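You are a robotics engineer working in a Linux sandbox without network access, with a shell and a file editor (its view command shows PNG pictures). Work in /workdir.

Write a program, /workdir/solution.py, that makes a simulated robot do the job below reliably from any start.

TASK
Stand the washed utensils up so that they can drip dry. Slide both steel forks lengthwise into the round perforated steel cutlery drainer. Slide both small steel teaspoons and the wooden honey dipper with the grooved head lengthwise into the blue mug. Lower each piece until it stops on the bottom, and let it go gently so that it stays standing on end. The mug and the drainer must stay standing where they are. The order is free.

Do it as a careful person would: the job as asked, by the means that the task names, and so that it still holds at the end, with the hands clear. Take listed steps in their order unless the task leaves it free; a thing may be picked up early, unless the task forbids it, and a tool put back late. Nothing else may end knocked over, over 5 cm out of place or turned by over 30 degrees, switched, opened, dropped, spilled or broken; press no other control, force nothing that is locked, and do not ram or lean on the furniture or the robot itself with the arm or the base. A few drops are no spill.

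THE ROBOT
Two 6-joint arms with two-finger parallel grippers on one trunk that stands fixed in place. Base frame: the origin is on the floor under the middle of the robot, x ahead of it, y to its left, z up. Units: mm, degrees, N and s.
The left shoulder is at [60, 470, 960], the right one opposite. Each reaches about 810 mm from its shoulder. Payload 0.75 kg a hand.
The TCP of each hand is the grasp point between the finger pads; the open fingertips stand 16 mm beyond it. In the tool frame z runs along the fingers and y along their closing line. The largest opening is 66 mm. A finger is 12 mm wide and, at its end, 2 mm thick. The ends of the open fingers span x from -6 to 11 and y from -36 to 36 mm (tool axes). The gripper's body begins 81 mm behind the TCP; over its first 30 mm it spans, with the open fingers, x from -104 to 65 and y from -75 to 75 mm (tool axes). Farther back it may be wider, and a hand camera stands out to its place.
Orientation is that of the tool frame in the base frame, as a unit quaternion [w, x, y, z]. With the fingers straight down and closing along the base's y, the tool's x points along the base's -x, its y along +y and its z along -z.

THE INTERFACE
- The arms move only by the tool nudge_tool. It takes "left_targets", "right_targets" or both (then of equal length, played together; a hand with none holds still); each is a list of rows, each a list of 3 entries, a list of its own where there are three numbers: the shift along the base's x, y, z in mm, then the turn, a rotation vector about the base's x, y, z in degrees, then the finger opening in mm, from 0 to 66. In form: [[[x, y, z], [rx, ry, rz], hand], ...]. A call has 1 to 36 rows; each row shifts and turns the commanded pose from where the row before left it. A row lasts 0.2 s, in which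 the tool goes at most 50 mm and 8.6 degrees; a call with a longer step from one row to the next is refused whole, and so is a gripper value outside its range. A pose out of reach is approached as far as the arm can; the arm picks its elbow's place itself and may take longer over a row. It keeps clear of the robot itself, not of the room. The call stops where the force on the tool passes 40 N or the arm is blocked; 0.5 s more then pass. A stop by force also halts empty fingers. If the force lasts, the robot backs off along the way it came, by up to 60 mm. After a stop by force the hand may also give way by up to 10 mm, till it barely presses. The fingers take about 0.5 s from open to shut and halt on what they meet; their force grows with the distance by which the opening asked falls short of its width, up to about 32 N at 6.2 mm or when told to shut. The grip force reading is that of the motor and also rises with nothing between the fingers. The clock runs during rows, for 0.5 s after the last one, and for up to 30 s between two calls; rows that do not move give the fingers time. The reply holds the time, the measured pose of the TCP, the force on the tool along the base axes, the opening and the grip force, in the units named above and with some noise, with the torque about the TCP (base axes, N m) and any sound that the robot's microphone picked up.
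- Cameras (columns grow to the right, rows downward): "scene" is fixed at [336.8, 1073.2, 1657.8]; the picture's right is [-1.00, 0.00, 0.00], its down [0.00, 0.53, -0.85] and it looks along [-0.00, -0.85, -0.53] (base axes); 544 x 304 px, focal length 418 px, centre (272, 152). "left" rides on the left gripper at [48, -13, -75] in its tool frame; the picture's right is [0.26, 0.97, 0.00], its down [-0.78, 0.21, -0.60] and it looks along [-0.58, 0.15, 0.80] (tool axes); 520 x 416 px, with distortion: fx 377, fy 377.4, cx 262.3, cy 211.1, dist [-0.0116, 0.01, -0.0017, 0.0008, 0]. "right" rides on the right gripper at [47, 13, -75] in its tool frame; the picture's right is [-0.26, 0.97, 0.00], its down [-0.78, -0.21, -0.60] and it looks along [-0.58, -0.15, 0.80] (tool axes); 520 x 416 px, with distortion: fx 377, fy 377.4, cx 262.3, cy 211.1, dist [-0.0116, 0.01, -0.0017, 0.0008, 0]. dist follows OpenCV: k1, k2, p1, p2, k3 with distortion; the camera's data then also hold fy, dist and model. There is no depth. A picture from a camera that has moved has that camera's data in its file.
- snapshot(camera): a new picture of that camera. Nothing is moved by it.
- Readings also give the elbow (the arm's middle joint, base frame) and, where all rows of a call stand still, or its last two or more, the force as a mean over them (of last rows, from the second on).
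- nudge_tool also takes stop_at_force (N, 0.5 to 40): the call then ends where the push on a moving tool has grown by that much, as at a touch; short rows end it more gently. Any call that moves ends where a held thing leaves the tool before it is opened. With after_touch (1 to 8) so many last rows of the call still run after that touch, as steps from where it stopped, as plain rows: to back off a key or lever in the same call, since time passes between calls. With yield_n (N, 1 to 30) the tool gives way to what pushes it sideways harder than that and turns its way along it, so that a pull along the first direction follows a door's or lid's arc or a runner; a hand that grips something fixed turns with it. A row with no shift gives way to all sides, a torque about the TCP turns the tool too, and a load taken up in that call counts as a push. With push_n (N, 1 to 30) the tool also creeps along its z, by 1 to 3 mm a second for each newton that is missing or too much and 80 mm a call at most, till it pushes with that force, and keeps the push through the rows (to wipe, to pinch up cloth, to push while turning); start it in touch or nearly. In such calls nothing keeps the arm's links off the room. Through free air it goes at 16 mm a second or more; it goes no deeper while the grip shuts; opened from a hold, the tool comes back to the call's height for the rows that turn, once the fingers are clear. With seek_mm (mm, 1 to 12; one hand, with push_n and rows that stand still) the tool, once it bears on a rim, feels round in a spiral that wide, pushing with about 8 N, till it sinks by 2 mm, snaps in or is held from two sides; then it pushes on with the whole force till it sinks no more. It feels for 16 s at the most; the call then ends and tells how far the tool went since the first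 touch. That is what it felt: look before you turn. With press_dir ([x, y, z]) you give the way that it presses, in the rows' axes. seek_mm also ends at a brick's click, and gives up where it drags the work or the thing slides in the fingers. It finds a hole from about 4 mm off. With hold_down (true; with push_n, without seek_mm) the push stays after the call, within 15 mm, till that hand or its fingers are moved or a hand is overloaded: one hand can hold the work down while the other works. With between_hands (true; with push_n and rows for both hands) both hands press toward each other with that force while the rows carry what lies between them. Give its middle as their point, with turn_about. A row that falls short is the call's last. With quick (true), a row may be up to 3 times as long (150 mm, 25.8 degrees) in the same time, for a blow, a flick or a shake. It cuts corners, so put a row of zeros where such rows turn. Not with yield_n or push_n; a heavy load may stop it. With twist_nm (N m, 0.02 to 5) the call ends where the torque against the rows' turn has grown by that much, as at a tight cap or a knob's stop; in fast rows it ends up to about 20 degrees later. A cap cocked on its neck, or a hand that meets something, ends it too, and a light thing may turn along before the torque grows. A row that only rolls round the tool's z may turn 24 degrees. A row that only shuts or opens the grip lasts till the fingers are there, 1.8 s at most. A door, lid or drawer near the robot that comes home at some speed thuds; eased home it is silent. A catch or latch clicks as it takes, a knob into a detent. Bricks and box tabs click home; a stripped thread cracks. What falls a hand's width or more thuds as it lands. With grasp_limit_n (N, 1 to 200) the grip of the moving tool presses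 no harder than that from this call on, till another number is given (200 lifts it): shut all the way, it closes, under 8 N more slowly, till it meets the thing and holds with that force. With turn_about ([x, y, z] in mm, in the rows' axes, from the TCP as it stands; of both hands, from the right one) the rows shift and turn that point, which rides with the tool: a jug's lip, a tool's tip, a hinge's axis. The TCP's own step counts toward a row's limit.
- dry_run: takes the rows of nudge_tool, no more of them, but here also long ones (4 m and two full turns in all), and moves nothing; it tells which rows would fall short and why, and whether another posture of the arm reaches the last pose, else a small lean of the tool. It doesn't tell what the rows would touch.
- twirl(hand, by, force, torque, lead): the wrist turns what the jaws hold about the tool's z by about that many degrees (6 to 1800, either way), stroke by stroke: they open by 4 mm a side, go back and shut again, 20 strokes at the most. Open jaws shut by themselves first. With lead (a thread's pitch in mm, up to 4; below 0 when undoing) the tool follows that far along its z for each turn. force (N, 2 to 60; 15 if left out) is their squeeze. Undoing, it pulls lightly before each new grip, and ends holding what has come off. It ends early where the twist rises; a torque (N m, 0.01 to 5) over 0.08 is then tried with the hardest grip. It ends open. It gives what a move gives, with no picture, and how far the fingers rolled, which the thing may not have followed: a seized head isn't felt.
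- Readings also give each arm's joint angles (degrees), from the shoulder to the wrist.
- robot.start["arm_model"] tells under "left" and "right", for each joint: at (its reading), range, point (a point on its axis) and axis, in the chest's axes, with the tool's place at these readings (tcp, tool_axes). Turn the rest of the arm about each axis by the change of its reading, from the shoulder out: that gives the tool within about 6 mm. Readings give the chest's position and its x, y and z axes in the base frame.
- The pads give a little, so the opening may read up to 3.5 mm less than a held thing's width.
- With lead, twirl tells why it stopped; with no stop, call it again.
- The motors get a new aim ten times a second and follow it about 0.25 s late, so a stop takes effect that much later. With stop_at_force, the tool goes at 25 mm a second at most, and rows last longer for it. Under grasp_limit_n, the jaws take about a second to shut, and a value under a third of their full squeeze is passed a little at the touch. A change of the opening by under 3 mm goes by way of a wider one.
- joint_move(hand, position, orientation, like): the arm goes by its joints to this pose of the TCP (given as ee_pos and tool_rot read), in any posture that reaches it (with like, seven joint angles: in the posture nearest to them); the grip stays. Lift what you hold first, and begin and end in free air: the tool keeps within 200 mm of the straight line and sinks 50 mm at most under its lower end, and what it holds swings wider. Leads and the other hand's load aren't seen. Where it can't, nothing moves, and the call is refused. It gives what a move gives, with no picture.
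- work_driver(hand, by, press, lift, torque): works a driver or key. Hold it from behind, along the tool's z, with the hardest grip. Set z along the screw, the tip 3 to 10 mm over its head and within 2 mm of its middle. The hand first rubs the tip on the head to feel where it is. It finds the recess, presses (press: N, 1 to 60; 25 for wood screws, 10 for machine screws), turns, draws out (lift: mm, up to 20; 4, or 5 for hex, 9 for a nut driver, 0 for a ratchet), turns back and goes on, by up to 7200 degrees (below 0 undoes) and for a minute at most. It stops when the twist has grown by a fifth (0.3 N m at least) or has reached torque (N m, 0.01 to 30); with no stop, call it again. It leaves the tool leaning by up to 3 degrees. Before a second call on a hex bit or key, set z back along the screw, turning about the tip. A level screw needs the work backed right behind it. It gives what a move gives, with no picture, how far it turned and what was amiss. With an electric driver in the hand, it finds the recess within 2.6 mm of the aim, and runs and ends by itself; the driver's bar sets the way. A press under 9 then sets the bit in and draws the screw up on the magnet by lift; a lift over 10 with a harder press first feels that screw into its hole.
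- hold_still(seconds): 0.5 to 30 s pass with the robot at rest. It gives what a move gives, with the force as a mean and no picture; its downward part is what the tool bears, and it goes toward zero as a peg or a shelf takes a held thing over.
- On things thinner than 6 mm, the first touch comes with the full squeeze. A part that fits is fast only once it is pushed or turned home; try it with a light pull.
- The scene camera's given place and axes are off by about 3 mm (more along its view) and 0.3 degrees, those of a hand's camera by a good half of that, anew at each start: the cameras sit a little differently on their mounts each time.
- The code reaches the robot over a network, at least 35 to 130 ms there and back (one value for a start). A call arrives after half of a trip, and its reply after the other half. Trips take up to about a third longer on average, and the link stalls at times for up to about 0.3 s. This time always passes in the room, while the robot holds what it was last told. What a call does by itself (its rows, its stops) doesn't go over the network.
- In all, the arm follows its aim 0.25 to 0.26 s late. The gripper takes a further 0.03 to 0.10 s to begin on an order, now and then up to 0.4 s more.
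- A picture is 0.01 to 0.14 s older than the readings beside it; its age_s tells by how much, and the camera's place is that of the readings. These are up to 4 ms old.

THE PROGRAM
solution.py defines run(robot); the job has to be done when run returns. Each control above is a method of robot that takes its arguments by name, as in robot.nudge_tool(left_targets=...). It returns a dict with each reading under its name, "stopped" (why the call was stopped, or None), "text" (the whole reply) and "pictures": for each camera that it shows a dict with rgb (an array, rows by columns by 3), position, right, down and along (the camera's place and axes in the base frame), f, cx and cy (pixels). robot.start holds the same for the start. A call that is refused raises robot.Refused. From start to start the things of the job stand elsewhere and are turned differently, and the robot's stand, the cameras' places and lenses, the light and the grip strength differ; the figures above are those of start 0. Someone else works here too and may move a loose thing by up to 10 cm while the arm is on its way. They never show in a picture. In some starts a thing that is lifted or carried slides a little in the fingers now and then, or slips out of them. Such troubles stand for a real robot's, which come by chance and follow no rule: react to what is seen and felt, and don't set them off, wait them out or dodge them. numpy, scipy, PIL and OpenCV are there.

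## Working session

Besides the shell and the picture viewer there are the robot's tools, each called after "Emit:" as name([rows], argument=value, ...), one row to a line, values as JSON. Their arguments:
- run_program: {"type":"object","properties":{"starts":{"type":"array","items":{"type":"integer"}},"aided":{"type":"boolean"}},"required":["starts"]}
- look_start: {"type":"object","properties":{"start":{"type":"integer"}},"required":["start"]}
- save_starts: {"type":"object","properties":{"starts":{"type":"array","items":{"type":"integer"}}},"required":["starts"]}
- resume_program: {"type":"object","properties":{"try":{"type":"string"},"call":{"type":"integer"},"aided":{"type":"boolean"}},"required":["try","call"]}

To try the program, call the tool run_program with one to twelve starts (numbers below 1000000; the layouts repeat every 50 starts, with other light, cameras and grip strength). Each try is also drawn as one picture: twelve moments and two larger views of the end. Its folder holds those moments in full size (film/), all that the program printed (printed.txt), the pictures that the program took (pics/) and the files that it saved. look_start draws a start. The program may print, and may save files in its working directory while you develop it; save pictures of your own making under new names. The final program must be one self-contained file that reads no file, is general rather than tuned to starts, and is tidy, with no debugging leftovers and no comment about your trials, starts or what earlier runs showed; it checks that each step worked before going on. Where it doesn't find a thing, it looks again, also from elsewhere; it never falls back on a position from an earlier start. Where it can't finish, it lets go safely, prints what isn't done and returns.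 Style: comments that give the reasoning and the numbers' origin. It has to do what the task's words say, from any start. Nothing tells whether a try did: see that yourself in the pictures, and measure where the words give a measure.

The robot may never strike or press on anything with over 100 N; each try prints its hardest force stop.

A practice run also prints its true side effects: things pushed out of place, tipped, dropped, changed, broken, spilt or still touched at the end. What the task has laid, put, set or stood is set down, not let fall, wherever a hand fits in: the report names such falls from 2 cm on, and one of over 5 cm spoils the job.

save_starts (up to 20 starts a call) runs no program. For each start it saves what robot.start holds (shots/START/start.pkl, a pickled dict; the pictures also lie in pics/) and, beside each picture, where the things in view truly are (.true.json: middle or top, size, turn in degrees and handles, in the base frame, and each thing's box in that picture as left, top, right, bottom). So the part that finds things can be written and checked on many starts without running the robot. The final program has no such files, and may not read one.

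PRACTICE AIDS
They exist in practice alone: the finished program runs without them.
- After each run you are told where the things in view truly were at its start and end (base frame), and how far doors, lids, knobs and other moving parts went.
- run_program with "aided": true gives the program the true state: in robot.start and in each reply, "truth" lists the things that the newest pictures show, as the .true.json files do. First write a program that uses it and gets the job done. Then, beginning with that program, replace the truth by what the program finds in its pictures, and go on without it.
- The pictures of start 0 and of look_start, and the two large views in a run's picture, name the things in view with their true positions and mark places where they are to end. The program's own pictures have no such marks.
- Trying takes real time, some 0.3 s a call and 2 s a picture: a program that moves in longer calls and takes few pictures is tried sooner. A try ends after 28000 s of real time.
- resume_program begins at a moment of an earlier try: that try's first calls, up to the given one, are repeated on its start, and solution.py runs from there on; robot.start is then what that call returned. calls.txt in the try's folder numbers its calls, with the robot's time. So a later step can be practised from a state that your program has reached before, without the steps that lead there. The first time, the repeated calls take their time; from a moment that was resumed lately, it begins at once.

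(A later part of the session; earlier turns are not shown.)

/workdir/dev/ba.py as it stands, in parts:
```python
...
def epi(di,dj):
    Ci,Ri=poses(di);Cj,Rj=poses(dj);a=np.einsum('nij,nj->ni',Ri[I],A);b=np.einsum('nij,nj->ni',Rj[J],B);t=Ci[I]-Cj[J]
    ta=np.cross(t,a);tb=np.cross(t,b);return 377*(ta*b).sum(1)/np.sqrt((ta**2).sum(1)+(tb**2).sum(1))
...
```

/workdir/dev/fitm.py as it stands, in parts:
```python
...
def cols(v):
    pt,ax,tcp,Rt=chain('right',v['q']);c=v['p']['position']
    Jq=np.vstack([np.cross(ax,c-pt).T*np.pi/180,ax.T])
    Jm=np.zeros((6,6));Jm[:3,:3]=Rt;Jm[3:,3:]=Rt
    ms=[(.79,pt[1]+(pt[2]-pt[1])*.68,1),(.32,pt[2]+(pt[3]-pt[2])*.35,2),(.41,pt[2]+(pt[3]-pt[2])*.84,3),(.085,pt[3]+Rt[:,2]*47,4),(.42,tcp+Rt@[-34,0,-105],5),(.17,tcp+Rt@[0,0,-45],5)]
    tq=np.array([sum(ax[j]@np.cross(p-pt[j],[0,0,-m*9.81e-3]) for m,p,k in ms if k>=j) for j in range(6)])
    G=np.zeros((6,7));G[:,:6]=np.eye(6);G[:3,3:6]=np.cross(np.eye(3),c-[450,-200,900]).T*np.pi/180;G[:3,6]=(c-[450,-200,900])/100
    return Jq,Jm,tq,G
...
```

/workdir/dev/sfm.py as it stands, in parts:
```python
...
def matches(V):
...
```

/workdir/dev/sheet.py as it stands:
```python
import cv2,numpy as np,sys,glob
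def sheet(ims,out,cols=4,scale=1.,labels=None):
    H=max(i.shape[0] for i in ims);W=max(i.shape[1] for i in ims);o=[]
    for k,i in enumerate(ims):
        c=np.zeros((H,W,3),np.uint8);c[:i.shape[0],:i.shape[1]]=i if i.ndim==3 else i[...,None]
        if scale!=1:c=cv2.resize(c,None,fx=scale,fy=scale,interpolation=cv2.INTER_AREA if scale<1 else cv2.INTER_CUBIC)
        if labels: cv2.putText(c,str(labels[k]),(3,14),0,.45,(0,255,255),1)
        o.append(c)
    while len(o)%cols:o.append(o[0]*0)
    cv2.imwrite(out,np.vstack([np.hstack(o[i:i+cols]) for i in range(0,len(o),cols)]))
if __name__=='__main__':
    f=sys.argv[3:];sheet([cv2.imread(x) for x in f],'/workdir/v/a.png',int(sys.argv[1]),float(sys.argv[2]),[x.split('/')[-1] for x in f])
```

```bash
mkdir -p /workdir/src; cd /workdir/src; cat > 10_geometry.py <<'E'
# ---------------------------------------------------------------- geometry

UP = np.array([0.0, 0.0, 1.0])
COUNTER = 900.0  # worktop height; every grasp confirms it by touch
FINGERTIP = 16.0  # fingertips beyond the TCP, from the robot's data sheet


def turn(axis, degrees):
    """Rotation matrix about "x", "y" or "z"."""
    c, s = math.cos(math.radians(degrees)), math.sin(math.radians(degrees))
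    i, j = {"x": (1, 2), "y": (2, 0), "z": (0, 1)}[axis]
    matrix = np.eye(3)
    matrix[i, i], matrix[i, j], matrix[j, i], matrix[j, j] = c, -s, s, c
    return matrix


def from_rotvec(degrees):
    return Rotation.from_rotvec(degrees, degrees=True).as_matrix()


def to_rotvec(matrix):
    return Rotation.from_matrix(matrix).as_rotvec(degrees=True)


def unit(vectors):
    return vectors / (np.linalg.norm(vectors, axis=-1, keepdims=True) + 1e-12)


def level(degrees):
    """Horizontal unit vector(s) with that bearing."""
    angle = np.radians(degrees)
    return np.stack([np.cos(angle), np.sin(angle), np.zeros_like(angle)], axis=-1)


def bearing(vector):
    return math.degrees(math.atan2(vector[1], vector[0]))


def wrapped(degrees):
    return (degrees + 180.0) % 360.0 - 180.0


class Pose:
    """A frame: its origin and its axes (as columns) in the parent frame."""

    def __init__(self, at, axes):
        self.at, self.axes = np.asarray(at, float), axes

    def __matmul__(self, other):
        return Pose(self.out(other.at), self.axes @ other.axes)

    def inverse(self):
        return Pose(-self.at @ self.axes, self.axes.T)

    def out(self, points):
        return np.asarray(points, float) @ self.axes.T + self.at

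    def into(self, points):
        return (np.asarray(points, float) - self.at) @ self.axes

    def shifted(self, by):
        return Pose(self.at + by, self.axes)


class Kinematics:
    """Closed-form model of one arm. Link lengths are those of robot.start["arm_model"]."""

    UPPER_ARM = np.array([60.0, 0.0, 300.0])
    FOREARM = 300.0
    HAND = 199.8

    def __init__(self, side, start):
        model = start["arm_model"][side]
        self.sign = 1.0 if side == "right" else -1.0  # the left arm mirrors the right
        self.shoulder = np.add(model["point"][1], start["chest position"])
        # The third of the seven listed joints is locked.
        self.low, self.high = np.delete(model["range"], 2, axis=0).T

    def pose(self, q):
        upper = turn("z", self.sign * q[0]) @ turn("y", q[1])
        fore = upper @ turn("y", q[2])
        axes = fore @ turn("z", self.sign * q[3]) @ turn("y", q[4]) @ turn("z", self.sign * q[5])
        wrist = self.shoulder + upper @ self.UPPER_ARM + fore[:, 2] * self.FOREARM
        return Pose(wrist + axes[:, 2] * self.HAND, axes)

    def joints(self, pose):
        """Elbow-up joint angles for a tool pose, or None beyond reach."""
        wrist = pose.at - pose.axes[:, 2] * self.HAND - self.shoulder
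        upper, fore = np.linalg.norm(self.UPPER_ARM), self.FOREARM
        cosine = (wrist @ wrist - upper ** 2 - fore ** 2) / (2 * upper * fore)
        if abs(cosine) > 1:
            return None
        bend = math.acos(cosine)
        crank = math.atan2(self.UPPER_ARM[0], self.UPPER_ARM[2])
        waist = bearing(wrist)
        lift = math.degrees(math.atan2(math.hypot(*wrist[:2]), wrist[2]) - crank
                            - math.atan2(fore * math.sin(bend), upper + fore * cosine))
        elbow = math.degrees(bend + crank)
        rest = (turn("z", waist) @ turn("y", lift + elbow)).T @ pose.axes
        return np.array([self.sign * waist, lift, elbow, self.sign * bearing(rest[:, 2]),
                         math.degrees(math.acos(min(1.0, max(-1.0, rest[2, 2])))),
                         self.sign * bearing([-rest[2, 0], rest[2, 1]])])

    def room(self, pose):
        """Degrees left to the nearest joint limit, stretched elbow or straight wrist."""
        q = self.joints(pose)
        if q is None:
            return -90.0
        return min((q - self.low).min(), (self.high - q).min(), q[2] - 20.0, q[4] - 12.0)


E
cat > 20_views.py <<'E'
# ---------------------------------------------------------------- pictures and self-calibration

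# Corners of one finger in tool axes, y counted from its pad; traced in the hand pictures.
FINGER = np.array([[7.5, 0, 16], [-5, 0, 16], [7.5, 2, 16], [-5, 2, 16],
                   [29, 1, -50], [-28, 1, -50], [29, 25, -50], [-28, 25, -50]], float)


class View:
    """One hand-camera picture, undistorted, with the arm readings that go with it."""

    def __init__(self, picture, arm):
        self.arm, self.joints = arm, arm.model.joints(arm.reading)
        given = Pose(picture["position"], np.column_stack(
            [picture["right"], picture["down"], picture["along"]]))
        self.mount = arm.reading.inverse() @ given
        self.focal = np.array([picture["f"], picture.get("fy", picture["f"])])
        self.centre = np.array([picture["cx"], picture["cy"]])
        lens = np.array([[self.focal[0], 0, self.centre[0]],
                         [0, self.focal[1], self.centre[1]], [0, 0, 1]])
        self.rgb = cv2.undistort(np.ascontiguousarray(picture["rgb"], np.uint8), lens,
                                 np.array(picture.get("dist", np.zeros(5)), float))
        self.gap = arm.gap

    def tool(self, errors=None):
        errors = self.arm.errors if errors is None else errors
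        return self.arm.model.pose(self.joints + errors[:6])

    def eye(self, errors=None):
        """The camera in the tool frame."""
        errors = self.arm.errors if errors is None else errors
        return self.mount @ Pose(errors[6:9], from_rotvec(errors[9:]))

    def camera(self, errors=None):
        return self.tool(errors) @ self.eye(errors)

    def pixels(self, points, camera=None):
        seen = (camera or self.camera()).into(points)
        return seen[..., :2] / np.maximum(seen[..., 2:], 1.0) * self.focal + self.centre

    def rays(self, pixels):
        return np.column_stack([(pixels - self.centre) / self.focal, np.ones(len(pixels))])

    @cached_property
    def free(self):
        """1 where the picture shows the room, 0 on the fingers and at the border."""
        mask = np.zeros(self.rgb.shape[:2], np.uint8)
        mask[1:-1, 1:-1] = 1
        for side in (-1, 1):
            corners = (FINGER + [0, self.gap / 2, 0]) * [1, side, 1]
            cv2.fillConvexPoly(mask, cv2.convexHull(np.int32(self.pixels(corners, self.eye()))), 0)
        return cv2.erode(mask, np.ones((9, 9), np.uint8)).astype(np.float32)

    @cached_property
    def features(self):
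        """Rays and RootSIFT descriptors; the low threshold picks up the wood's grain."""
        grey = cv2.cvtColor(self.rgb, cv2.COLOR_RGB2GRAY)
        mask = cv2.erode(np.uint8(self.free), np.ones((13, 13), np.uint8))
        points, marks = cv2.SIFT_create(1200, contrastThreshold=0.012).detectAndCompute(grey, mask)
        if len(points) < 2:
            return np.zeros((0, 3)), np.zeros((0, 128))
        return (self.rays(np.array([point.pt for point in points])),
                np.sqrt(marks / marks.sum(axis=1, keepdims=True)))


def robust_fit(misfit, start, mean, spread, scales):
    """Gauss-Newton fit with Gaussian priors and a Cauchy loss that narrows step by step.

    misfit(x) gives the residuals and their weights."""
    x = np.array(start, float)
    for scale in scales:
        residual, weight = misfit(x)
        weight = weight / np.sqrt(scale ** 2 + residual ** 2)
        slope = np.column_stack([(misfit(x + 1e-3 * step)[0] - residual) * 1e3 * weight
                                 for step in np.eye(len(x))])
        x -= np.linalg.solve(slope.T @ slope + np.diag(spread ** -2.0),
                             slope.T @ (residual * weight) + (x - mean) * spread ** -2.0)
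    return x


class Calibration:
    """Finds by how much the hands truly lie off their readings.

    The error behaves like a fixed offset of each joint plus a slightly shifted camera mount.
    Those twelve numbers per arm are chosen so that rays to the same feature in different
    pictures meet, and so that fingertips which touched the counter were at its height."""

    # Expected sizes: six joints (degrees), the mount's shift (mm) and its turn (degrees).
    SPREAD = np.array([1.0, 0.5, 0.7, 4, 4, 4, 2, 2, 2.5, 0.2, 0.2, 0.2])

    def __init__(self, arms):
        self.arms, self.views, self.matches, self.touches = arms, [], [], []

    def add(self, view):
        rays, marks = view.features
        camera = view.camera()
        for index, other in enumerate(self.views):
            other_rays, other_marks = other.features
            other_camera = other.camera()
            if (min(len(rays), len(other_rays)) < 10
                    or camera.axes[:, 2] @ other_camera.axes[:, 2] < 0.7
                    or np.linalg.norm(camera.at - other_camera.at) < 25):
                continue
            likeness = marks @ other_marks.T
            best = likeness.argmax(axis=1)
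            second, first = np.partition(likeness, -2, axis=1)[:, -2:].T
            good = ((1 - first < 0.6 * (1 - second))  # Lowe's ratio test, squared
                    & (likeness.argmax(axis=0)[best] == np.arange(len(best))))
            if good.sum() >= 10:
                self.matches.append((len(self.views), index, rays[good], other_rays[best[good]]))
        self.views.append(view)

    def solve(self):
        """Refits the errors; gives the share of matches that then agree within 1.5 px."""
        if not self.matches:
            return 0.0
        counts = [len(match[2]) for match in self.matches]
        one, two = (np.repeat([match[k] for match in self.matches], counts) for k in (0, 1))
        rays_one, rays_two = (np.vstack([match[k] for match in self.matches]) for k in (2, 3))
        # Matches of one pair share its reading noise, so a pair counts as 15 at most.
        weight = np.repeat(np.minimum(1, np.sqrt(15 / np.array(counts))), counts)
        weight = np.concatenate([weight, np.full(len(self.touches), 3.0)])

        def misfit(x):
            errors = dict(zip(self.arms, x.reshape(-1, 12)))
            cameras = [view.camera(errors[view.arm]) for view in self.views]
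            at, axes = np.array([c.at for c in cameras]), np.array([c.axes for c in cameras])
            a = np.einsum("nij,nj->ni", axes[one], rays_one)
            b = np.einsum("nij,nj->ni", axes[two], rays_two)
            base = at[one] - at[two]
            across_a, across_b = np.cross(base, a), np.cross(base, b)
            sampson = (across_a * b).sum(1) / np.sqrt((across_a ** 2 + across_b ** 2).sum(1))
            heights = [arm.model.pose(q + errors[arm][:6]).out([0, 0, FINGERTIP])[2] - COUNTER
                       for arm, q in self.touches]
            return np.concatenate([sampson * self.views[0].focal[0], heights]), weight

        start = np.concatenate([arm.errors for arm in self.arms])
        scales = (2, 1, 0.7, 0.7) if start.any() else (30, 20, 12, 8, 5, 3, 2, 1.5, 1, 1, 0.7, 0.7)
        x = robust_fit(misfit, start, 0.0, np.tile(self.SPREAD, len(self.arms)), scales)
        for arm, errors in zip(self.arms, x.reshape(-1, 12)):
            arm.errors = errors
        return float(np.mean(np.abs(misfit(x)[0]) < 1.5))


E
cat > 00_head.py <<'E'
import math
from functools import cached_property

import cv2
import numpy as np
from scipy.spatial.transform import Rotation

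E
cd ..; cat > dev/off.py <<'E'
"offline helpers: load src/*.py into this namespace and rebuild Views from logs"
import glob,pickle,sys,time
sys.path.insert(0,'/workdir/dev')
from sheet import sheet
for _f in sorted(glob.glob('/workdir/src/*.py')): exec(compile(open(_f).read(),_f,'exec'))
np.set_printoptions(precision=1,suppress=True,linewidth=220)
START=pickle.load(open('/workdir/shots/0/start.pkl','rb'))
class FakeArm:
    def __init__(s,side): s.side=side;s.model=Kinematics(side,START);s.errors=np.zeros(12)
    def read(s,d):
        s.reading=Pose(d[s.side+'_ee_pos'],Rotation.from_quat(d[s.side+'_tool_rot'],scalar_first=True).as_matrix());s.gap=d[s.side+'_finger_gap']
def load(run):
    A={h:FakeArm(h) for h in('right','left')};V=[]
    for d in pickle.load(open(f'/workdir/runs/{run}/log.pkl','rb')):
        for h in A:
            if h in d.get('pictures',{}):
                A[h].read(d['last']);v=View(d['pictures'][h],A[h]);v.truth=d.get('truth');v.tag=d.get('tag');V.append(v)
    return A,V
def truth(V):
    T={}
    for v in V:
        for t in v.truth:
            if 'centre' in t and t not in T.setdefault(t['name'],[]): T[t['name']].append(t)
    return T
S9=[2,3,4,8,9,11,13,15,22,25]
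def loadc(s):
    A,V=load(f'009_start{s}');E=pickle.load(open(f'/workdir/runs/009_start{s}/err.pkl','rb'))
    for h in A: A[h].errors=E[h]
    return A,V
E
cat > dev/c1.py <<'E'
from off import *
for s in S9:
    A,V=load(f'009_start{s}');t=time.time();C=Calibration(list(A.values()))
    for v in V: C.add(v)
    t1=time.time();r=C.solve()
    print(s,round(r,2),[sum(len(m[2]) for m in C.matches if (V[m[0]].arm.side,V[m[1]].arm.side)==k) for k in[('right','right'),('left','right'),('left','left')]],A['right'].errors,A['left'].errors,round(t1-t,1),round(time.time()-t1,1))
    pickle.dump({h:A[h].errors for h in A},open(f'/workdir/runs/009_start{s}/err.pkl','wb'))
E
cd dev; python3 c1.py | tr -s ' '
```

```text
2 0.48 [832, 1140, 1237] [ 0.9 0.5 -0.8 -1.4 1.5 0.7 -0.2 -1. 0.3 -0.2 0.1 0.1] [ 0.4 0. 0.5 -3.4 2.6 0.9 -0.9 2.6 -0.4 0. -0.1 -0.1] 1.0 0.3
3 0.44 [613, 483, 903] [ 0.2 -0.3 0.2 -0.4 1.4 -3.1 -1.8 1.9 2.3 0.3 0.2 0.2] [ 0.1 0.1 -0.1 -0.1 1.1 1.8 0.5 0.7 3.6 0.2 0.1 0. ] 1.0 0.2
4 0.52 [752, 474, 1115] [ 0.3 -0.4 -0.4 -1.6 1.7 -4.1 0.2 1.2 0.7 -0.1 0.1 0. ] [-0.4 0.3 -0.4 0.9 0.4 1.1 -1.3 1. -0.3 0.2 -0. 0. ] 0.9 0.2
8 0.47 [587, 428, 1040] [ 0.4 -0.7 -0.4 1.1 -2.4 5.1 -1.5 1.9 -0.2 0.2 -0.1 -0. ] [-0.7 -0.2 0.2 -0.1 -1.7 -1. -1.7 -1.2 2.1 0.2 0.2 0.2] 0.8 0.2
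9 0.54 [845, 581, 1270] [ 0.7 0.5 -0.5 -2.2 0.3 -2.5 0.7 1.9 2.1 0.2 0.2 0.2] [-0.8 -0.2 -0. 2.6 -0.2 2.9 -0.2 0.1 0. -0.1 -0. -0. ] 0.9 0.3
11 0.46 [748, 410, 953] [ 0.9 -0.7 -0.3 0.1 -0.3 3.4 -1. 0.9 0.5 0.3 0.1 0.1] [-0.3 0. 0.5 -1.9 0.9 2.7 -1.4 -0.9 1.9 0.1 -0. -0. ] 1.0 0.2
13 0.45 [747, 618, 1062] [-0. -0. -0.4 -0.2 0.4 -3.5 0.8 -1.5 -0.1 0. 0.1 0. ] [-0.6 0.5 0.7 -1.2 -1.3 1.1 -1.3 -0.2 2. 0.1 -0. 0. ] 1.1 0.2
15 0.49 [711, 1198, 1440] [-0.6 0. -0.3 3.1 -1.1 -1.5 -1. 0.7 -2. -0. 0. 0. ] [-0.7 0.7 0.1 0. 0.7 1.9 -0.4 0.1 -1.9 -0.1 0. 0. ] 0.9 0.3
22 0.54 [971, 420, 1027] [ 0.8 -0.1 -0.4 -0.6 -1.9 1.5 0. -0.1 -0.8 0.1 0.2 0.1] [-1.2 -0.5 0.1 2.5 -1.5 -2.6 -1.3 -1.7 -2.2 -0.1 0. 0. ] 0.9 0.2
25 0.58 [957, 697, 1916] [ 0.3 -0. -0.5 -0.9 -3. 1.7 -0.6 3.9 -0.8 0.2 0.1 0.1] [ 0. -0.3 -0.5 -0.1 -1.9 -1.1 0.6 2.2 -2.5 -0.2 -0.1 -0.1] 0.9 0.3
```

```bash
cd /workdir && ls . src dev runs && cat src/*.py
```

```text
.:
dev
pics
runs
shots
solution.py
src
start0
v

dev:
anch.py
arm2.py
ba.pkl
ba.py
base.py
c1.py
e1.py
e2.py
e3.py
e4.py
e5.py
fitm.py
lay.py
m.pkl
off.py
proj0.py
sag.py
sfm.py
sheet.py

runs:
002_start1
005_start0
006_start0
006_start100
006_start50
007_start0
008_start100
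009_start11
009_start13
009_start15
009_start2
009_start22
009_start25
009_start3
009_start4
009_start8
009_start9

src:
00_head.py
10_geometry.py
20_views.py
import math
from functools import cached_property

import cv2
import numpy as np
from scipy.spatial.transform import Rotation

# ---------------------------------------------------------------- geometry

UP = np.array([0.0, 0.0, 1.0])
COUNTER = 900.0  # worktop height; every grasp confirms it by touch
FINGERTIP = 16.0  # fingertips beyond the TCP, from the robot's data sheet


def turn(axis, degrees):
    """Rotation matrix about "x", "y" or "z"."""
    c, s = math.cos(math.radians(degrees)), math.sin(math.radians(degrees))
    i, j = {"x": (1, 2), "y": (2, 0), "z": (0, 1)}[axis]
    matrix = np.eye(3)
    matrix[i, i], matrix[i, j], matrix[j, i], matrix[j, j] = c, -s, s, c
    return matrix


def from_rotvec(degrees):
    return Rotation.from_rotvec(degrees, degrees=True).as_matrix()


def to_rotvec(matrix):
    return Rotation.from_matrix(matrix).as_rotvec(degrees=True)


def unit(vectors):
    return vectors / (np.linalg.norm(vectors, axis=-1, keepdims=True) + 1e-12)


def level(degrees):
    """Horizontal unit vector(s) with that bearing."""
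    angle = np.radians(degrees)
    return np.stack([np.cos(angle), np.sin(angle), np.zeros_like(angle)], axis=-1)


def bearing(vector):
    return math.degrees(math.atan2(vector[1], vector[0]))


def wrapped(degrees):
    return (degrees + 180.0) % 360.0 - 180.0


class Pose:
    """A frame: its origin and its axes (as columns) in the parent frame."""

    def __init__(self, at, axes):
        self.at, self.axes = np.asarray(at, float), axes

    def __matmul__(self, other):
        return Pose(self.out(other.at), self.axes @ other.axes)

    def inverse(self):
        return Pose(-self.at @ self.axes, self.axes.T)

    def out(self, points):
        return np.asarray(points, float) @ self.axes.T + self.at

    def into(self, points):
        return (np.asarray(points, float) - self.at) @ self.axes

    def shifted(self, by):
        return Pose(self.at + by, self.axes)


class Kinematics:
    """Closed-form model of one arm. Link lengths are those of robot.start["arm_model"]."""

    UPPER_ARM = np.array([60.0, 0.0, 300.0])
    FOREARM = 300.0
    HAND = 199.8

    def __init__(self, side, start):
        model = start["arm_model"][side]
        self.sign = 1.0 if side == "right" else -1.0  # the left arm mirrors the right
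        self.shoulder = np.add(model["point"][1], start["chest position"])
        # The third of the seven listed joints is locked.
        self.low, self.high = np.delete(model["range"], 2, axis=0).T

    def pose(self, q):
        upper = turn("z", self.sign * q[0]) @ turn("y", q[1])
        fore = upper @ turn("y", q[2])
        axes = fore @ turn("z", self.sign * q[3]) @ turn("y", q[4]) @ turn("z", self.sign * q[5])
        wrist = self.shoulder + upper @ self.UPPER_ARM + fore[:, 2] * self.FOREARM
        return Pose(wrist + axes[:, 2] * self.HAND, axes)

    def joints(self, pose):
        """Elbow-up joint angles for a tool pose, or None beyond reach."""
        wrist = pose.at - pose.axes[:, 2] * self.HAND - self.shoulder
        upper, fore = np.linalg.norm(self.UPPER_ARM), self.FOREARM
        cosine = (wrist @ wrist - upper ** 2 - fore ** 2) / (2 * upper * fore)
        if abs(cosine) > 1:
            return None
        bend = math.acos(cosine)
        crank = math.atan2(self.UPPER_ARM[0], self.UPPER_ARM[2])
        waist = bearing(wrist)
        lift = math.degrees(math.atan2(math.hypot(*wrist[:2]), wrist[2]) - crank
                            - math.atan2(fore * math.sin(bend), upper + fore * cosine))
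        elbow = math.degrees(bend + crank)
        rest = (turn("z", waist) @ turn("y", lift + elbow)).T @ pose.axes
        return np.array([self.sign * waist, lift, elbow, self.sign * bearing(rest[:, 2]),
                         math.degrees(math.acos(min(1.0, max(-1.0, rest[2, 2])))),
                         self.sign * bearing([-rest[2, 0], rest[2, 1]])])

    def room(self, pose):
        """Degrees left to the nearest joint limit, stretched elbow or straight wrist."""
        q = self.joints(pose)
        if q is None:
            return -90.0
        return min((q - self.low).min(), (self.high - q).min(), q[2] - 20.0, q[4] - 12.0)


# ---------------------------------------------------------------- pictures and self-calibration

# Corners of one finger in tool axes, y counted from its pad; traced in the hand pictures.
FINGER = np.array([[7.5, 0, 16], [-5, 0, 16], [7.5, 2, 16], [-5, 2, 16],
                   [29, 1, -50], [-28, 1, -50], [29, 25, -50], [-28, 25, -50]], float)


class View:
    """One hand-camera picture, undistorted, with the arm readings that go with it."""

    def __init__(self, picture, arm):
        self.arm, self.joints = arm, arm.model.joints(arm.reading)
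        given = Pose(picture["position"], np.column_stack(
            [picture["right"], picture["down"], picture["along"]]))
        self.mount = arm.reading.inverse() @ given
        self.focal = np.array([picture["f"], picture.get("fy", picture["f"])])
        self.centre = np.array([picture["cx"], picture["cy"]])
        lens = np.array([[self.focal[0], 0, self.centre[0]],
                         [0, self.focal[1], self.centre[1]], [0, 0, 1]])
        self.rgb = cv2.undistort(np.ascontiguousarray(picture["rgb"], np.uint8), lens,
                                 np.array(picture.get("dist", np.zeros(5)), float))
        self.gap = arm.gap

    def tool(self, errors=None):
        errors = self.arm.errors if errors is None else errors
        return self.arm.model.pose(self.joints + errors[:6])

    def eye(self, errors=None):
        """The camera in the tool frame."""
        errors = self.arm.errors if errors is None else errors
        return self.mount @ Pose(errors[6:9], from_rotvec(errors[9:]))

    def camera(self, errors=None):
        return self.tool(errors) @ self.eye(errors)

    def pixels(self, points, camera=None):
        seen = (camera or self.camera()).into(points)
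        return seen[..., :2] / np.maximum(seen[..., 2:], 1.0) * self.focal + self.centre

    def rays(self, pixels):
        return np.column_stack([(pixels - self.centre) / self.focal, np.ones(len(pixels))])

    @cached_property
    def free(self):
        """1 where the picture shows the room, 0 on the fingers and at the border."""
        mask = np.zeros(self.rgb.shape[:2], np.uint8)
        mask[1:-1, 1:-1] = 1
        for side in (-1, 1):
            corners = (FINGER + [0, self.gap / 2, 0]) * [1, side, 1]
            cv2.fillConvexPoly(mask, cv2.convexHull(np.int32(self.pixels(corners, self.eye()))), 0)
        return cv2.erode(mask, np.ones((9, 9), np.uint8)).astype(np.float32)

    @cached_property
    def features(self):
        """Rays and RootSIFT descriptors; the low threshold picks up the wood's grain."""
        grey = cv2.cvtColor(self.rgb, cv2.COLOR_RGB2GRAY)
        mask = cv2.erode(np.uint8(self.free), np.ones((13, 13), np.uint8))
        points, marks = cv2.SIFT_create(1200, contrastThreshold=0.012).detectAndCompute(grey, mask)
        if len(points) < 2:
            return np.zeros((0, 3)), np.zeros((0, 128))
        return (self.rays(np.array([point.pt for point in points])),
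                np.sqrt(marks / marks.sum(axis=1, keepdims=True)))


def robust_fit(misfit, start, mean, spread, scales):
    """Gauss-Newton fit with Gaussian priors and a Cauchy loss that narrows step by step.

    misfit(x) gives the residuals and their weights."""
    x = np.array(start, float)
    for scale in scales:
        residual, weight = misfit(x)
        weight = weight / np.sqrt(scale ** 2 + residual ** 2)
        slope = np.column_stack([(misfit(x + 1e-3 * step)[0] - residual) * 1e3 * weight
                                 for step in np.eye(len(x))])
        x -= np.linalg.solve(slope.T @ slope + np.diag(spread ** -2.0),
                             slope.T @ (residual * weight) + (x - mean) * spread ** -2.0)
    return x


class Calibration:
    """Finds by how much the hands truly lie off their readings.

    The error behaves like a fixed offset of each joint plus a slightly shifted camera mount.
    Those twelve numbers per arm are chosen so that rays to the same feature in different
    pictures meet, and so that fingertips which touched the counter were at its height."""

    # Expected sizes: six joints (degrees), the mount's shift (mm) and its turn (degrees).
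    SPREAD = np.array([1.0, 0.5, 0.7, 4, 4, 4, 2, 2, 2.5, 0.2, 0.2, 0.2])

    def __init__(self, arms):
        self.arms, self.views, self.matches, self.touches = arms, [], [], []

    def add(self, view):
        rays, marks = view.features
        camera = view.camera()
        for index, other in enumerate(self.views):
            other_rays, other_marks = other.features
            other_camera = other.camera()
            if (min(len(rays), len(other_rays)) < 10
                    or camera.axes[:, 2] @ other_camera.axes[:, 2] < 0.7
                    or np.linalg.norm(camera.at - other_camera.at) < 25):
                continue
            likeness = marks @ other_marks.T
            best = likeness.argmax(axis=1)
            second, first = np.partition(likeness, -2, axis=1)[:, -2:].T
            good = ((1 - first < 0.6 * (1 - second))  # Lowe's ratio test, squared
                    & (likeness.argmax(axis=0)[best] == np.arange(len(best))))
            if good.sum() >= 10:
                self.matches.append((len(self.views), index, rays[good], other_rays[best[good]]))
        self.views.append(view)

    def solve(self):
        """Refits the errors; gives the share of matches that then agree within 1.5 px."""
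        if not self.matches:
            return 0.0
        counts = [len(match[2]) for match in self.matches]
        one, two = (np.repeat([match[k] for match in self.matches], counts) for k in (0, 1))
        rays_one, rays_two = (np.vstack([match[k] for match in self.matches]) for k in (2, 3))
        # Matches of one pair share its reading noise, so a pair counts as 15 at most.
        weight = np.repeat(np.minimum(1, np.sqrt(15 / np.array(counts))), counts)
        weight = np.concatenate([weight, np.full(len(self.touches), 3.0)])

        def misfit(x):
            errors = dict(zip(self.arms, x.reshape(-1, 12)))
            cameras = [view.camera(errors[view.arm]) for view in self.views]
            at, axes = np.array([c.at for c in cameras]), np.array([c.axes for c in cameras])
            a = np.einsum("nij,nj->ni", axes[one], rays_one)
            b = np.einsum("nij,nj->ni", axes[two], rays_two)
            base = at[one] - at[two]
            across_a, across_b = np.cross(base, a), np.cross(base, b)
            sampson = (across_a * b).sum(1) / np.sqrt((across_a ** 2 + across_b ** 2).sum(1))
            heights = [arm.model.pose(q + errors[arm][:6]).out([0, 0, FINGERTIP])[2] - COUNTER
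                       for arm, q in self.touches]
            return np.concatenate([sampson * self.views[0].focal[0], heights]), weight

        start = np.concatenate([arm.errors for arm in self.arms])
        scales = (2, 1, 0.7, 0.7) if start.any() else (30, 20, 12, 8, 5, 3, 2, 1.5, 1, 1, 0.7, 0.7)
        x = robust_fit(misfit, start, 0.0, np.tile(self.SPREAD, len(self.arms)), scales)
        for arm, errors in zip(self.arms, x.reshape(-1, 12)):
            arm.errors = errors
        return float(np.mean(np.abs(misfit(x)[0]) < 1.5))
```

```bash
cd /workdir && cat dev/off.py dev/c1.py dev/sheet.py dev/arm2.py dev/e4.py dev/e5.py dev/lay.py
```

```text
"offline helpers: load src/*.py into this namespace and rebuild Views from logs"
import glob,pickle,sys,time
sys.path.insert(0,'/workdir/dev')
from sheet import sheet
for _f in sorted(glob.glob('/workdir/src/*.py')): exec(compile(open(_f).read(),_f,'exec'))
np.set_printoptions(precision=1,suppress=True,linewidth=220)
START=pickle.load(open('/workdir/shots/0/start.pkl','rb'))
class FakeArm:
    def __init__(s,side): s.side=side;s.model=Kinematics(side,START);s.errors=np.zeros(12)
    def read(s,d):
        s.reading=Pose(d[s.side+'_ee_pos'],Rotation.from_quat(d[s.side+'_tool_rot'],scalar_first=True).as_matrix());s.gap=d[s.side+'_finger_gap']
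def load(run):
    A={h:FakeArm(h) for h in('right','left')};V=[]
    for d in pickle.load(open(f'/workdir/runs/{run}/log.pkl','rb')):
        for h in A:
            if h in d.get('pictures',{}):
                A[h].read(d['last']);v=View(d['pictures'][h],A[h]);v.truth=d.get('truth');v.tag=d.get('tag');V.append(v)
    return A,V
def truth(V):
    T={}
    for v in V:
        for t in v.truth:
            if 'centre' in t and t not in T.setdefault(t['name'],[]): T[t['name']].append(t)
    return T
S9=[2,3,4,8,9,11,13,15,22,25]
def loadc(s):
    A,V=load(f'009_start{s}');E=pickle.load(open(f'/workdir/runs/009_start{s}/err.pkl','rb'))
    for h in A: A[h].errors=E[h]
    return A,V
from off import *
for s in S9:
    A,V=load(f'009_start{s}');t=time.time();C=Calibration(list(A.values()))
    for v in V: C.add(v)
    t1=time.time();r=C.solve()
    print(s,round(r,2),[sum(len(m[2]) for m in C.matches if (V[m[0]].arm.side,V[m[1]].arm.side)==k) for k in[('right','right'),('left','right'),('left','left')]],A['right'].errors,A['left'].errors,round(t1-t,1),round(time.time()-t1,1))
    pickle.dump({h:A[h].errors for h in A},open(f'/workdir/runs/009_start{s}/err.pkl','wb'))
import cv2,numpy as np,sys,glob
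def sheet(ims,out,cols=4,scale=1.,labels=None):
    H=max(i.shape[0] for i in ims);W=max(i.shape[1] for i in ims);o=[]
    for k,i in enumerate(ims):
        c=np.zeros((H,W,3),np.uint8);c[:i.shape[0],:i.shape[1]]=i if i.ndim==3 else i[...,None]
        if scale!=1:c=cv2.resize(c,None,fx=scale,fy=scale,interpolation=cv2.INTER_AREA if scale<1 else cv2.INTER_CUBIC)
        if labels: cv2.putText(c,str(labels[k]),(3,14),0,.45,(0,255,255),1)
        o.append(c)
    while len(o)%cols:o.append(o[0]*0)
    cv2.imwrite(out,np.vstack([np.hstack(o[i:i+cols]) for i in range(0,len(o),cols)]))
if __name__=='__main__':
    f=sys.argv[3:];sheet([cv2.imread(x) for x in f],'/workdir/v/a.png',int(sys.argv[1]),float(sys.argv[2]),[x.split('/')[-1] for x in f])
BAND=np.array([.2,.95,.55,.3,.3,.3])
CAMP={'right':np.array([47,13,-75.]),'left':np.array([47,-13,-75.])}
CAMA={'right':np.array([-.577,-.153,.802]),'left':np.array([-.577,.153,.802])}
class Arm2(Arm):
    def __init__(s,robot,h,log,off):
        super().__init__(robot,h,log);s.off=np.array(off,float);s.lag=np.zeros(6);s.cR=tool(0,0);s.bias=ik(h,s.cp,s.cR)-ik(h,s.p,s.R);s.hist=[]
    def qt(s): return ik(s.h,s.p,s.R)+s.off
    def true(s): return fk(s.h,s.qt())
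    def follow(s,Q,g=None,learn=True,q0=None,**kw):
        last=s.qt() if q0 is None else q0;P=[];a=(s.cp,s.cR)
        for q in Q:
            s.lag=np.clip(s.lag+(q-last)*BAND/.1,-BAND,BAND);last=q
            b=fk(s.h,q-s.off+s.lag+s.bias);rv=Rot.from_matrix(b[1]@a[1].T).as_rotvec()
            n=int(max(np.linalg.norm(b[0]-a[0])/49,np.degrees(np.linalg.norm(rv))/8.5))+1
            P+=[(a[0]+(b[0]-a[0])*k/n,Rot.from_rotvec(rv*k/n).as_matrix()@a[1]) for k in range(1,n+1)];a=b
        d=s.rows(P,g,**kw);s.want=last
        if d['stopped']: print('STOP',d['stopped'])
        if learn:
            s.bias=ik(s.h,s.cp,s.cR)-ik(s.h,s.p,s.R)-s.lag;s.hist.append((s.h,ik(s.h,s.cp,s.cR),ik(s.h,s.p,s.R),s.lag.copy()))
        return d
    def move(s,p,R,g=None,step=30,tol=1.5,learn=True,say='',**kw):
        p=np.array(p,float);b=ik(s.h,p,R);assert b is not None and (b>LO).all() and (b<HI).all(),b
        for it in range(3):
            a=s.qt() if learn else s.want;p0=fk(s.h,a)[0];n=int(max(np.linalg.norm(p-p0)/step,abs(b-a).max()/7))+1
            s.follow([ik(s.h,p0+(p-p0)*k/n,fk(s.h,a+(b-a)*k/n)[1]) for k in range(1,n+1)],g,learn,q0=a,**kw)
            tp,tR=s.true();e=tp-p
            if say: print(say,s.h[0],p,'err',e,Rot.from_matrix(tR@R.T).as_rotvec(degrees=True),'F',s.F,'gap',s.gap)
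            if np.linalg.norm(e)<tol or not learn: break
    def grip(s,g):
        d=s.rows([],g,hold=3);print('grip',g,s.gap,d[s.h+'_gripper_force'],s.true()[0])
    def look(s,aim,R,dist,**kw): s.move(np.array(aim)-R@CAMA[s.h]*dist-R@CAMP[s.h],R,tol=9,**kw)
def run(robot):
    log=[];L=Arm2(robot,'left',log,[0]*6);R=Arm2(robot,'right',log,[1.0,0,.24,-2.57,-1.87,1.])
    try:
        L.move([250,350,1150],tool(0,0))
        R.move([330,-250,1100],tool(-90,0),say='a')
        for tilt in (0,25):
            Rt=tool(-90,tilt);tip=np.array([345,-132.5-20,900.]);at=lambda z:tip+[0,0,z]-Rt[:,2]*16
            R.move(at(50),Rt,g=36,say='hover');R.snap()
            R.move(at(14),Rt,step=10,say='low');R.snap()
            for z in (11,8,5,2,-1,-4,-7): R.move(at(z),Rt,learn=False,say='down')
            R.snap();R.grip(0);R.snap()
            R.move(at(40),Rt,step=10,say='up',learn=False);print(find(R.snap(),'fork'))
            R.move([380,-250,1130],tool(-110,-90+tilt),say='hang');print(find(R.snap(),'fork'));R.snap('scene')
            R.move(at(40),Rt,say='back');print(find(R.snap(),'fork'))
            R.move(at(0),Rt,step=8,say='put',learn=False);R.grip(36);R.move(at(40),Rt,step=10,say='up',learn=False)
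    finally:
        pickle.dump(log,open('log.pkl','wb'));pickle.dump(L.hist+R.hist,open('hist.pkl','wb'))
SUR={'right':[([290,-250,1130],0,-12,0),([300,-310,1120],50,-8,0),([330,-330,1100],90,-12,0),([350,-260,1150],-45,-15,0),([370,-250,1180],-90,-25,8),([480,-320,1180],-120,-40,5),([520,-290,1230],-130,-55,5),([410,-240,1210],-115,-60,10),([320,-110,1200],-105,-50,15)],
 'left':[([270,230,1130],0,-12,0),([270,260,1120],-50,-10,0),([300,280,1100],-90,-15,0),([290,220,1150],45,-15,0),([300,220,1180],90,-25,-18),([300,150,1180],105,-40,-18),([300,50,1200],105,-50,-15),([300,60,1220],100,-45,-35),([300,0,1220],100,-60,-20)]}
def run(robot):
    log=[];L=Arm2(robot,'left',log,[0]*6);R=Arm2(robot,'right',log,[0]*6)
    try:
        L.move([250,350,1150],tool(0,0),tol=99)
        for A in (R,L):
            for p,h,t,r in SUR[A.h]:
                A.move(p,tool(h,t,r),tol=99,hold=1,step=40);A.snap()
            A.move([300,-350*SIDE[A.h],1150],tool(-100*SIDE[A.h],-30),tol=99)
        L.snap('scene')
    finally:
        pickle.dump(log,open('log.pkl','wb'));pickle.dump(L.hist+R.hist,open('hist.pkl','wb'))
import json,pickle,sys,glob
def things(s):
    out=[];seen=set()
    for c in ['scene','right','left']:
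        for t in json.load(open(f'shots/{s}/pics/000_{c}.true.json'))['things']:
            k=(t['name'],str(t.get('centre',t.get('top'))))
            if k not in seen: seen.add(k);out.append(t)
    return out
if __name__=='__main__':
  for s in range(40):
    l=f'{s:2d} '
    for t in things(s):
        if 'centre' in t and t['name'] in('fork','teaspoon','small spoon','honey dipper','mug','cutlery drainer','black plate','bamboo dish rack'):
            l+=f"{t['name'][:4]}{[int(v) for v in t['centre']]}y{int(t['yaw'])} ".replace(', ',',')
    print(l)
  import collections
  print(collections.Counter((t['name'],str(t.get('size')),t.get('tilt')) for s in range(40) for t in things(s)))
```

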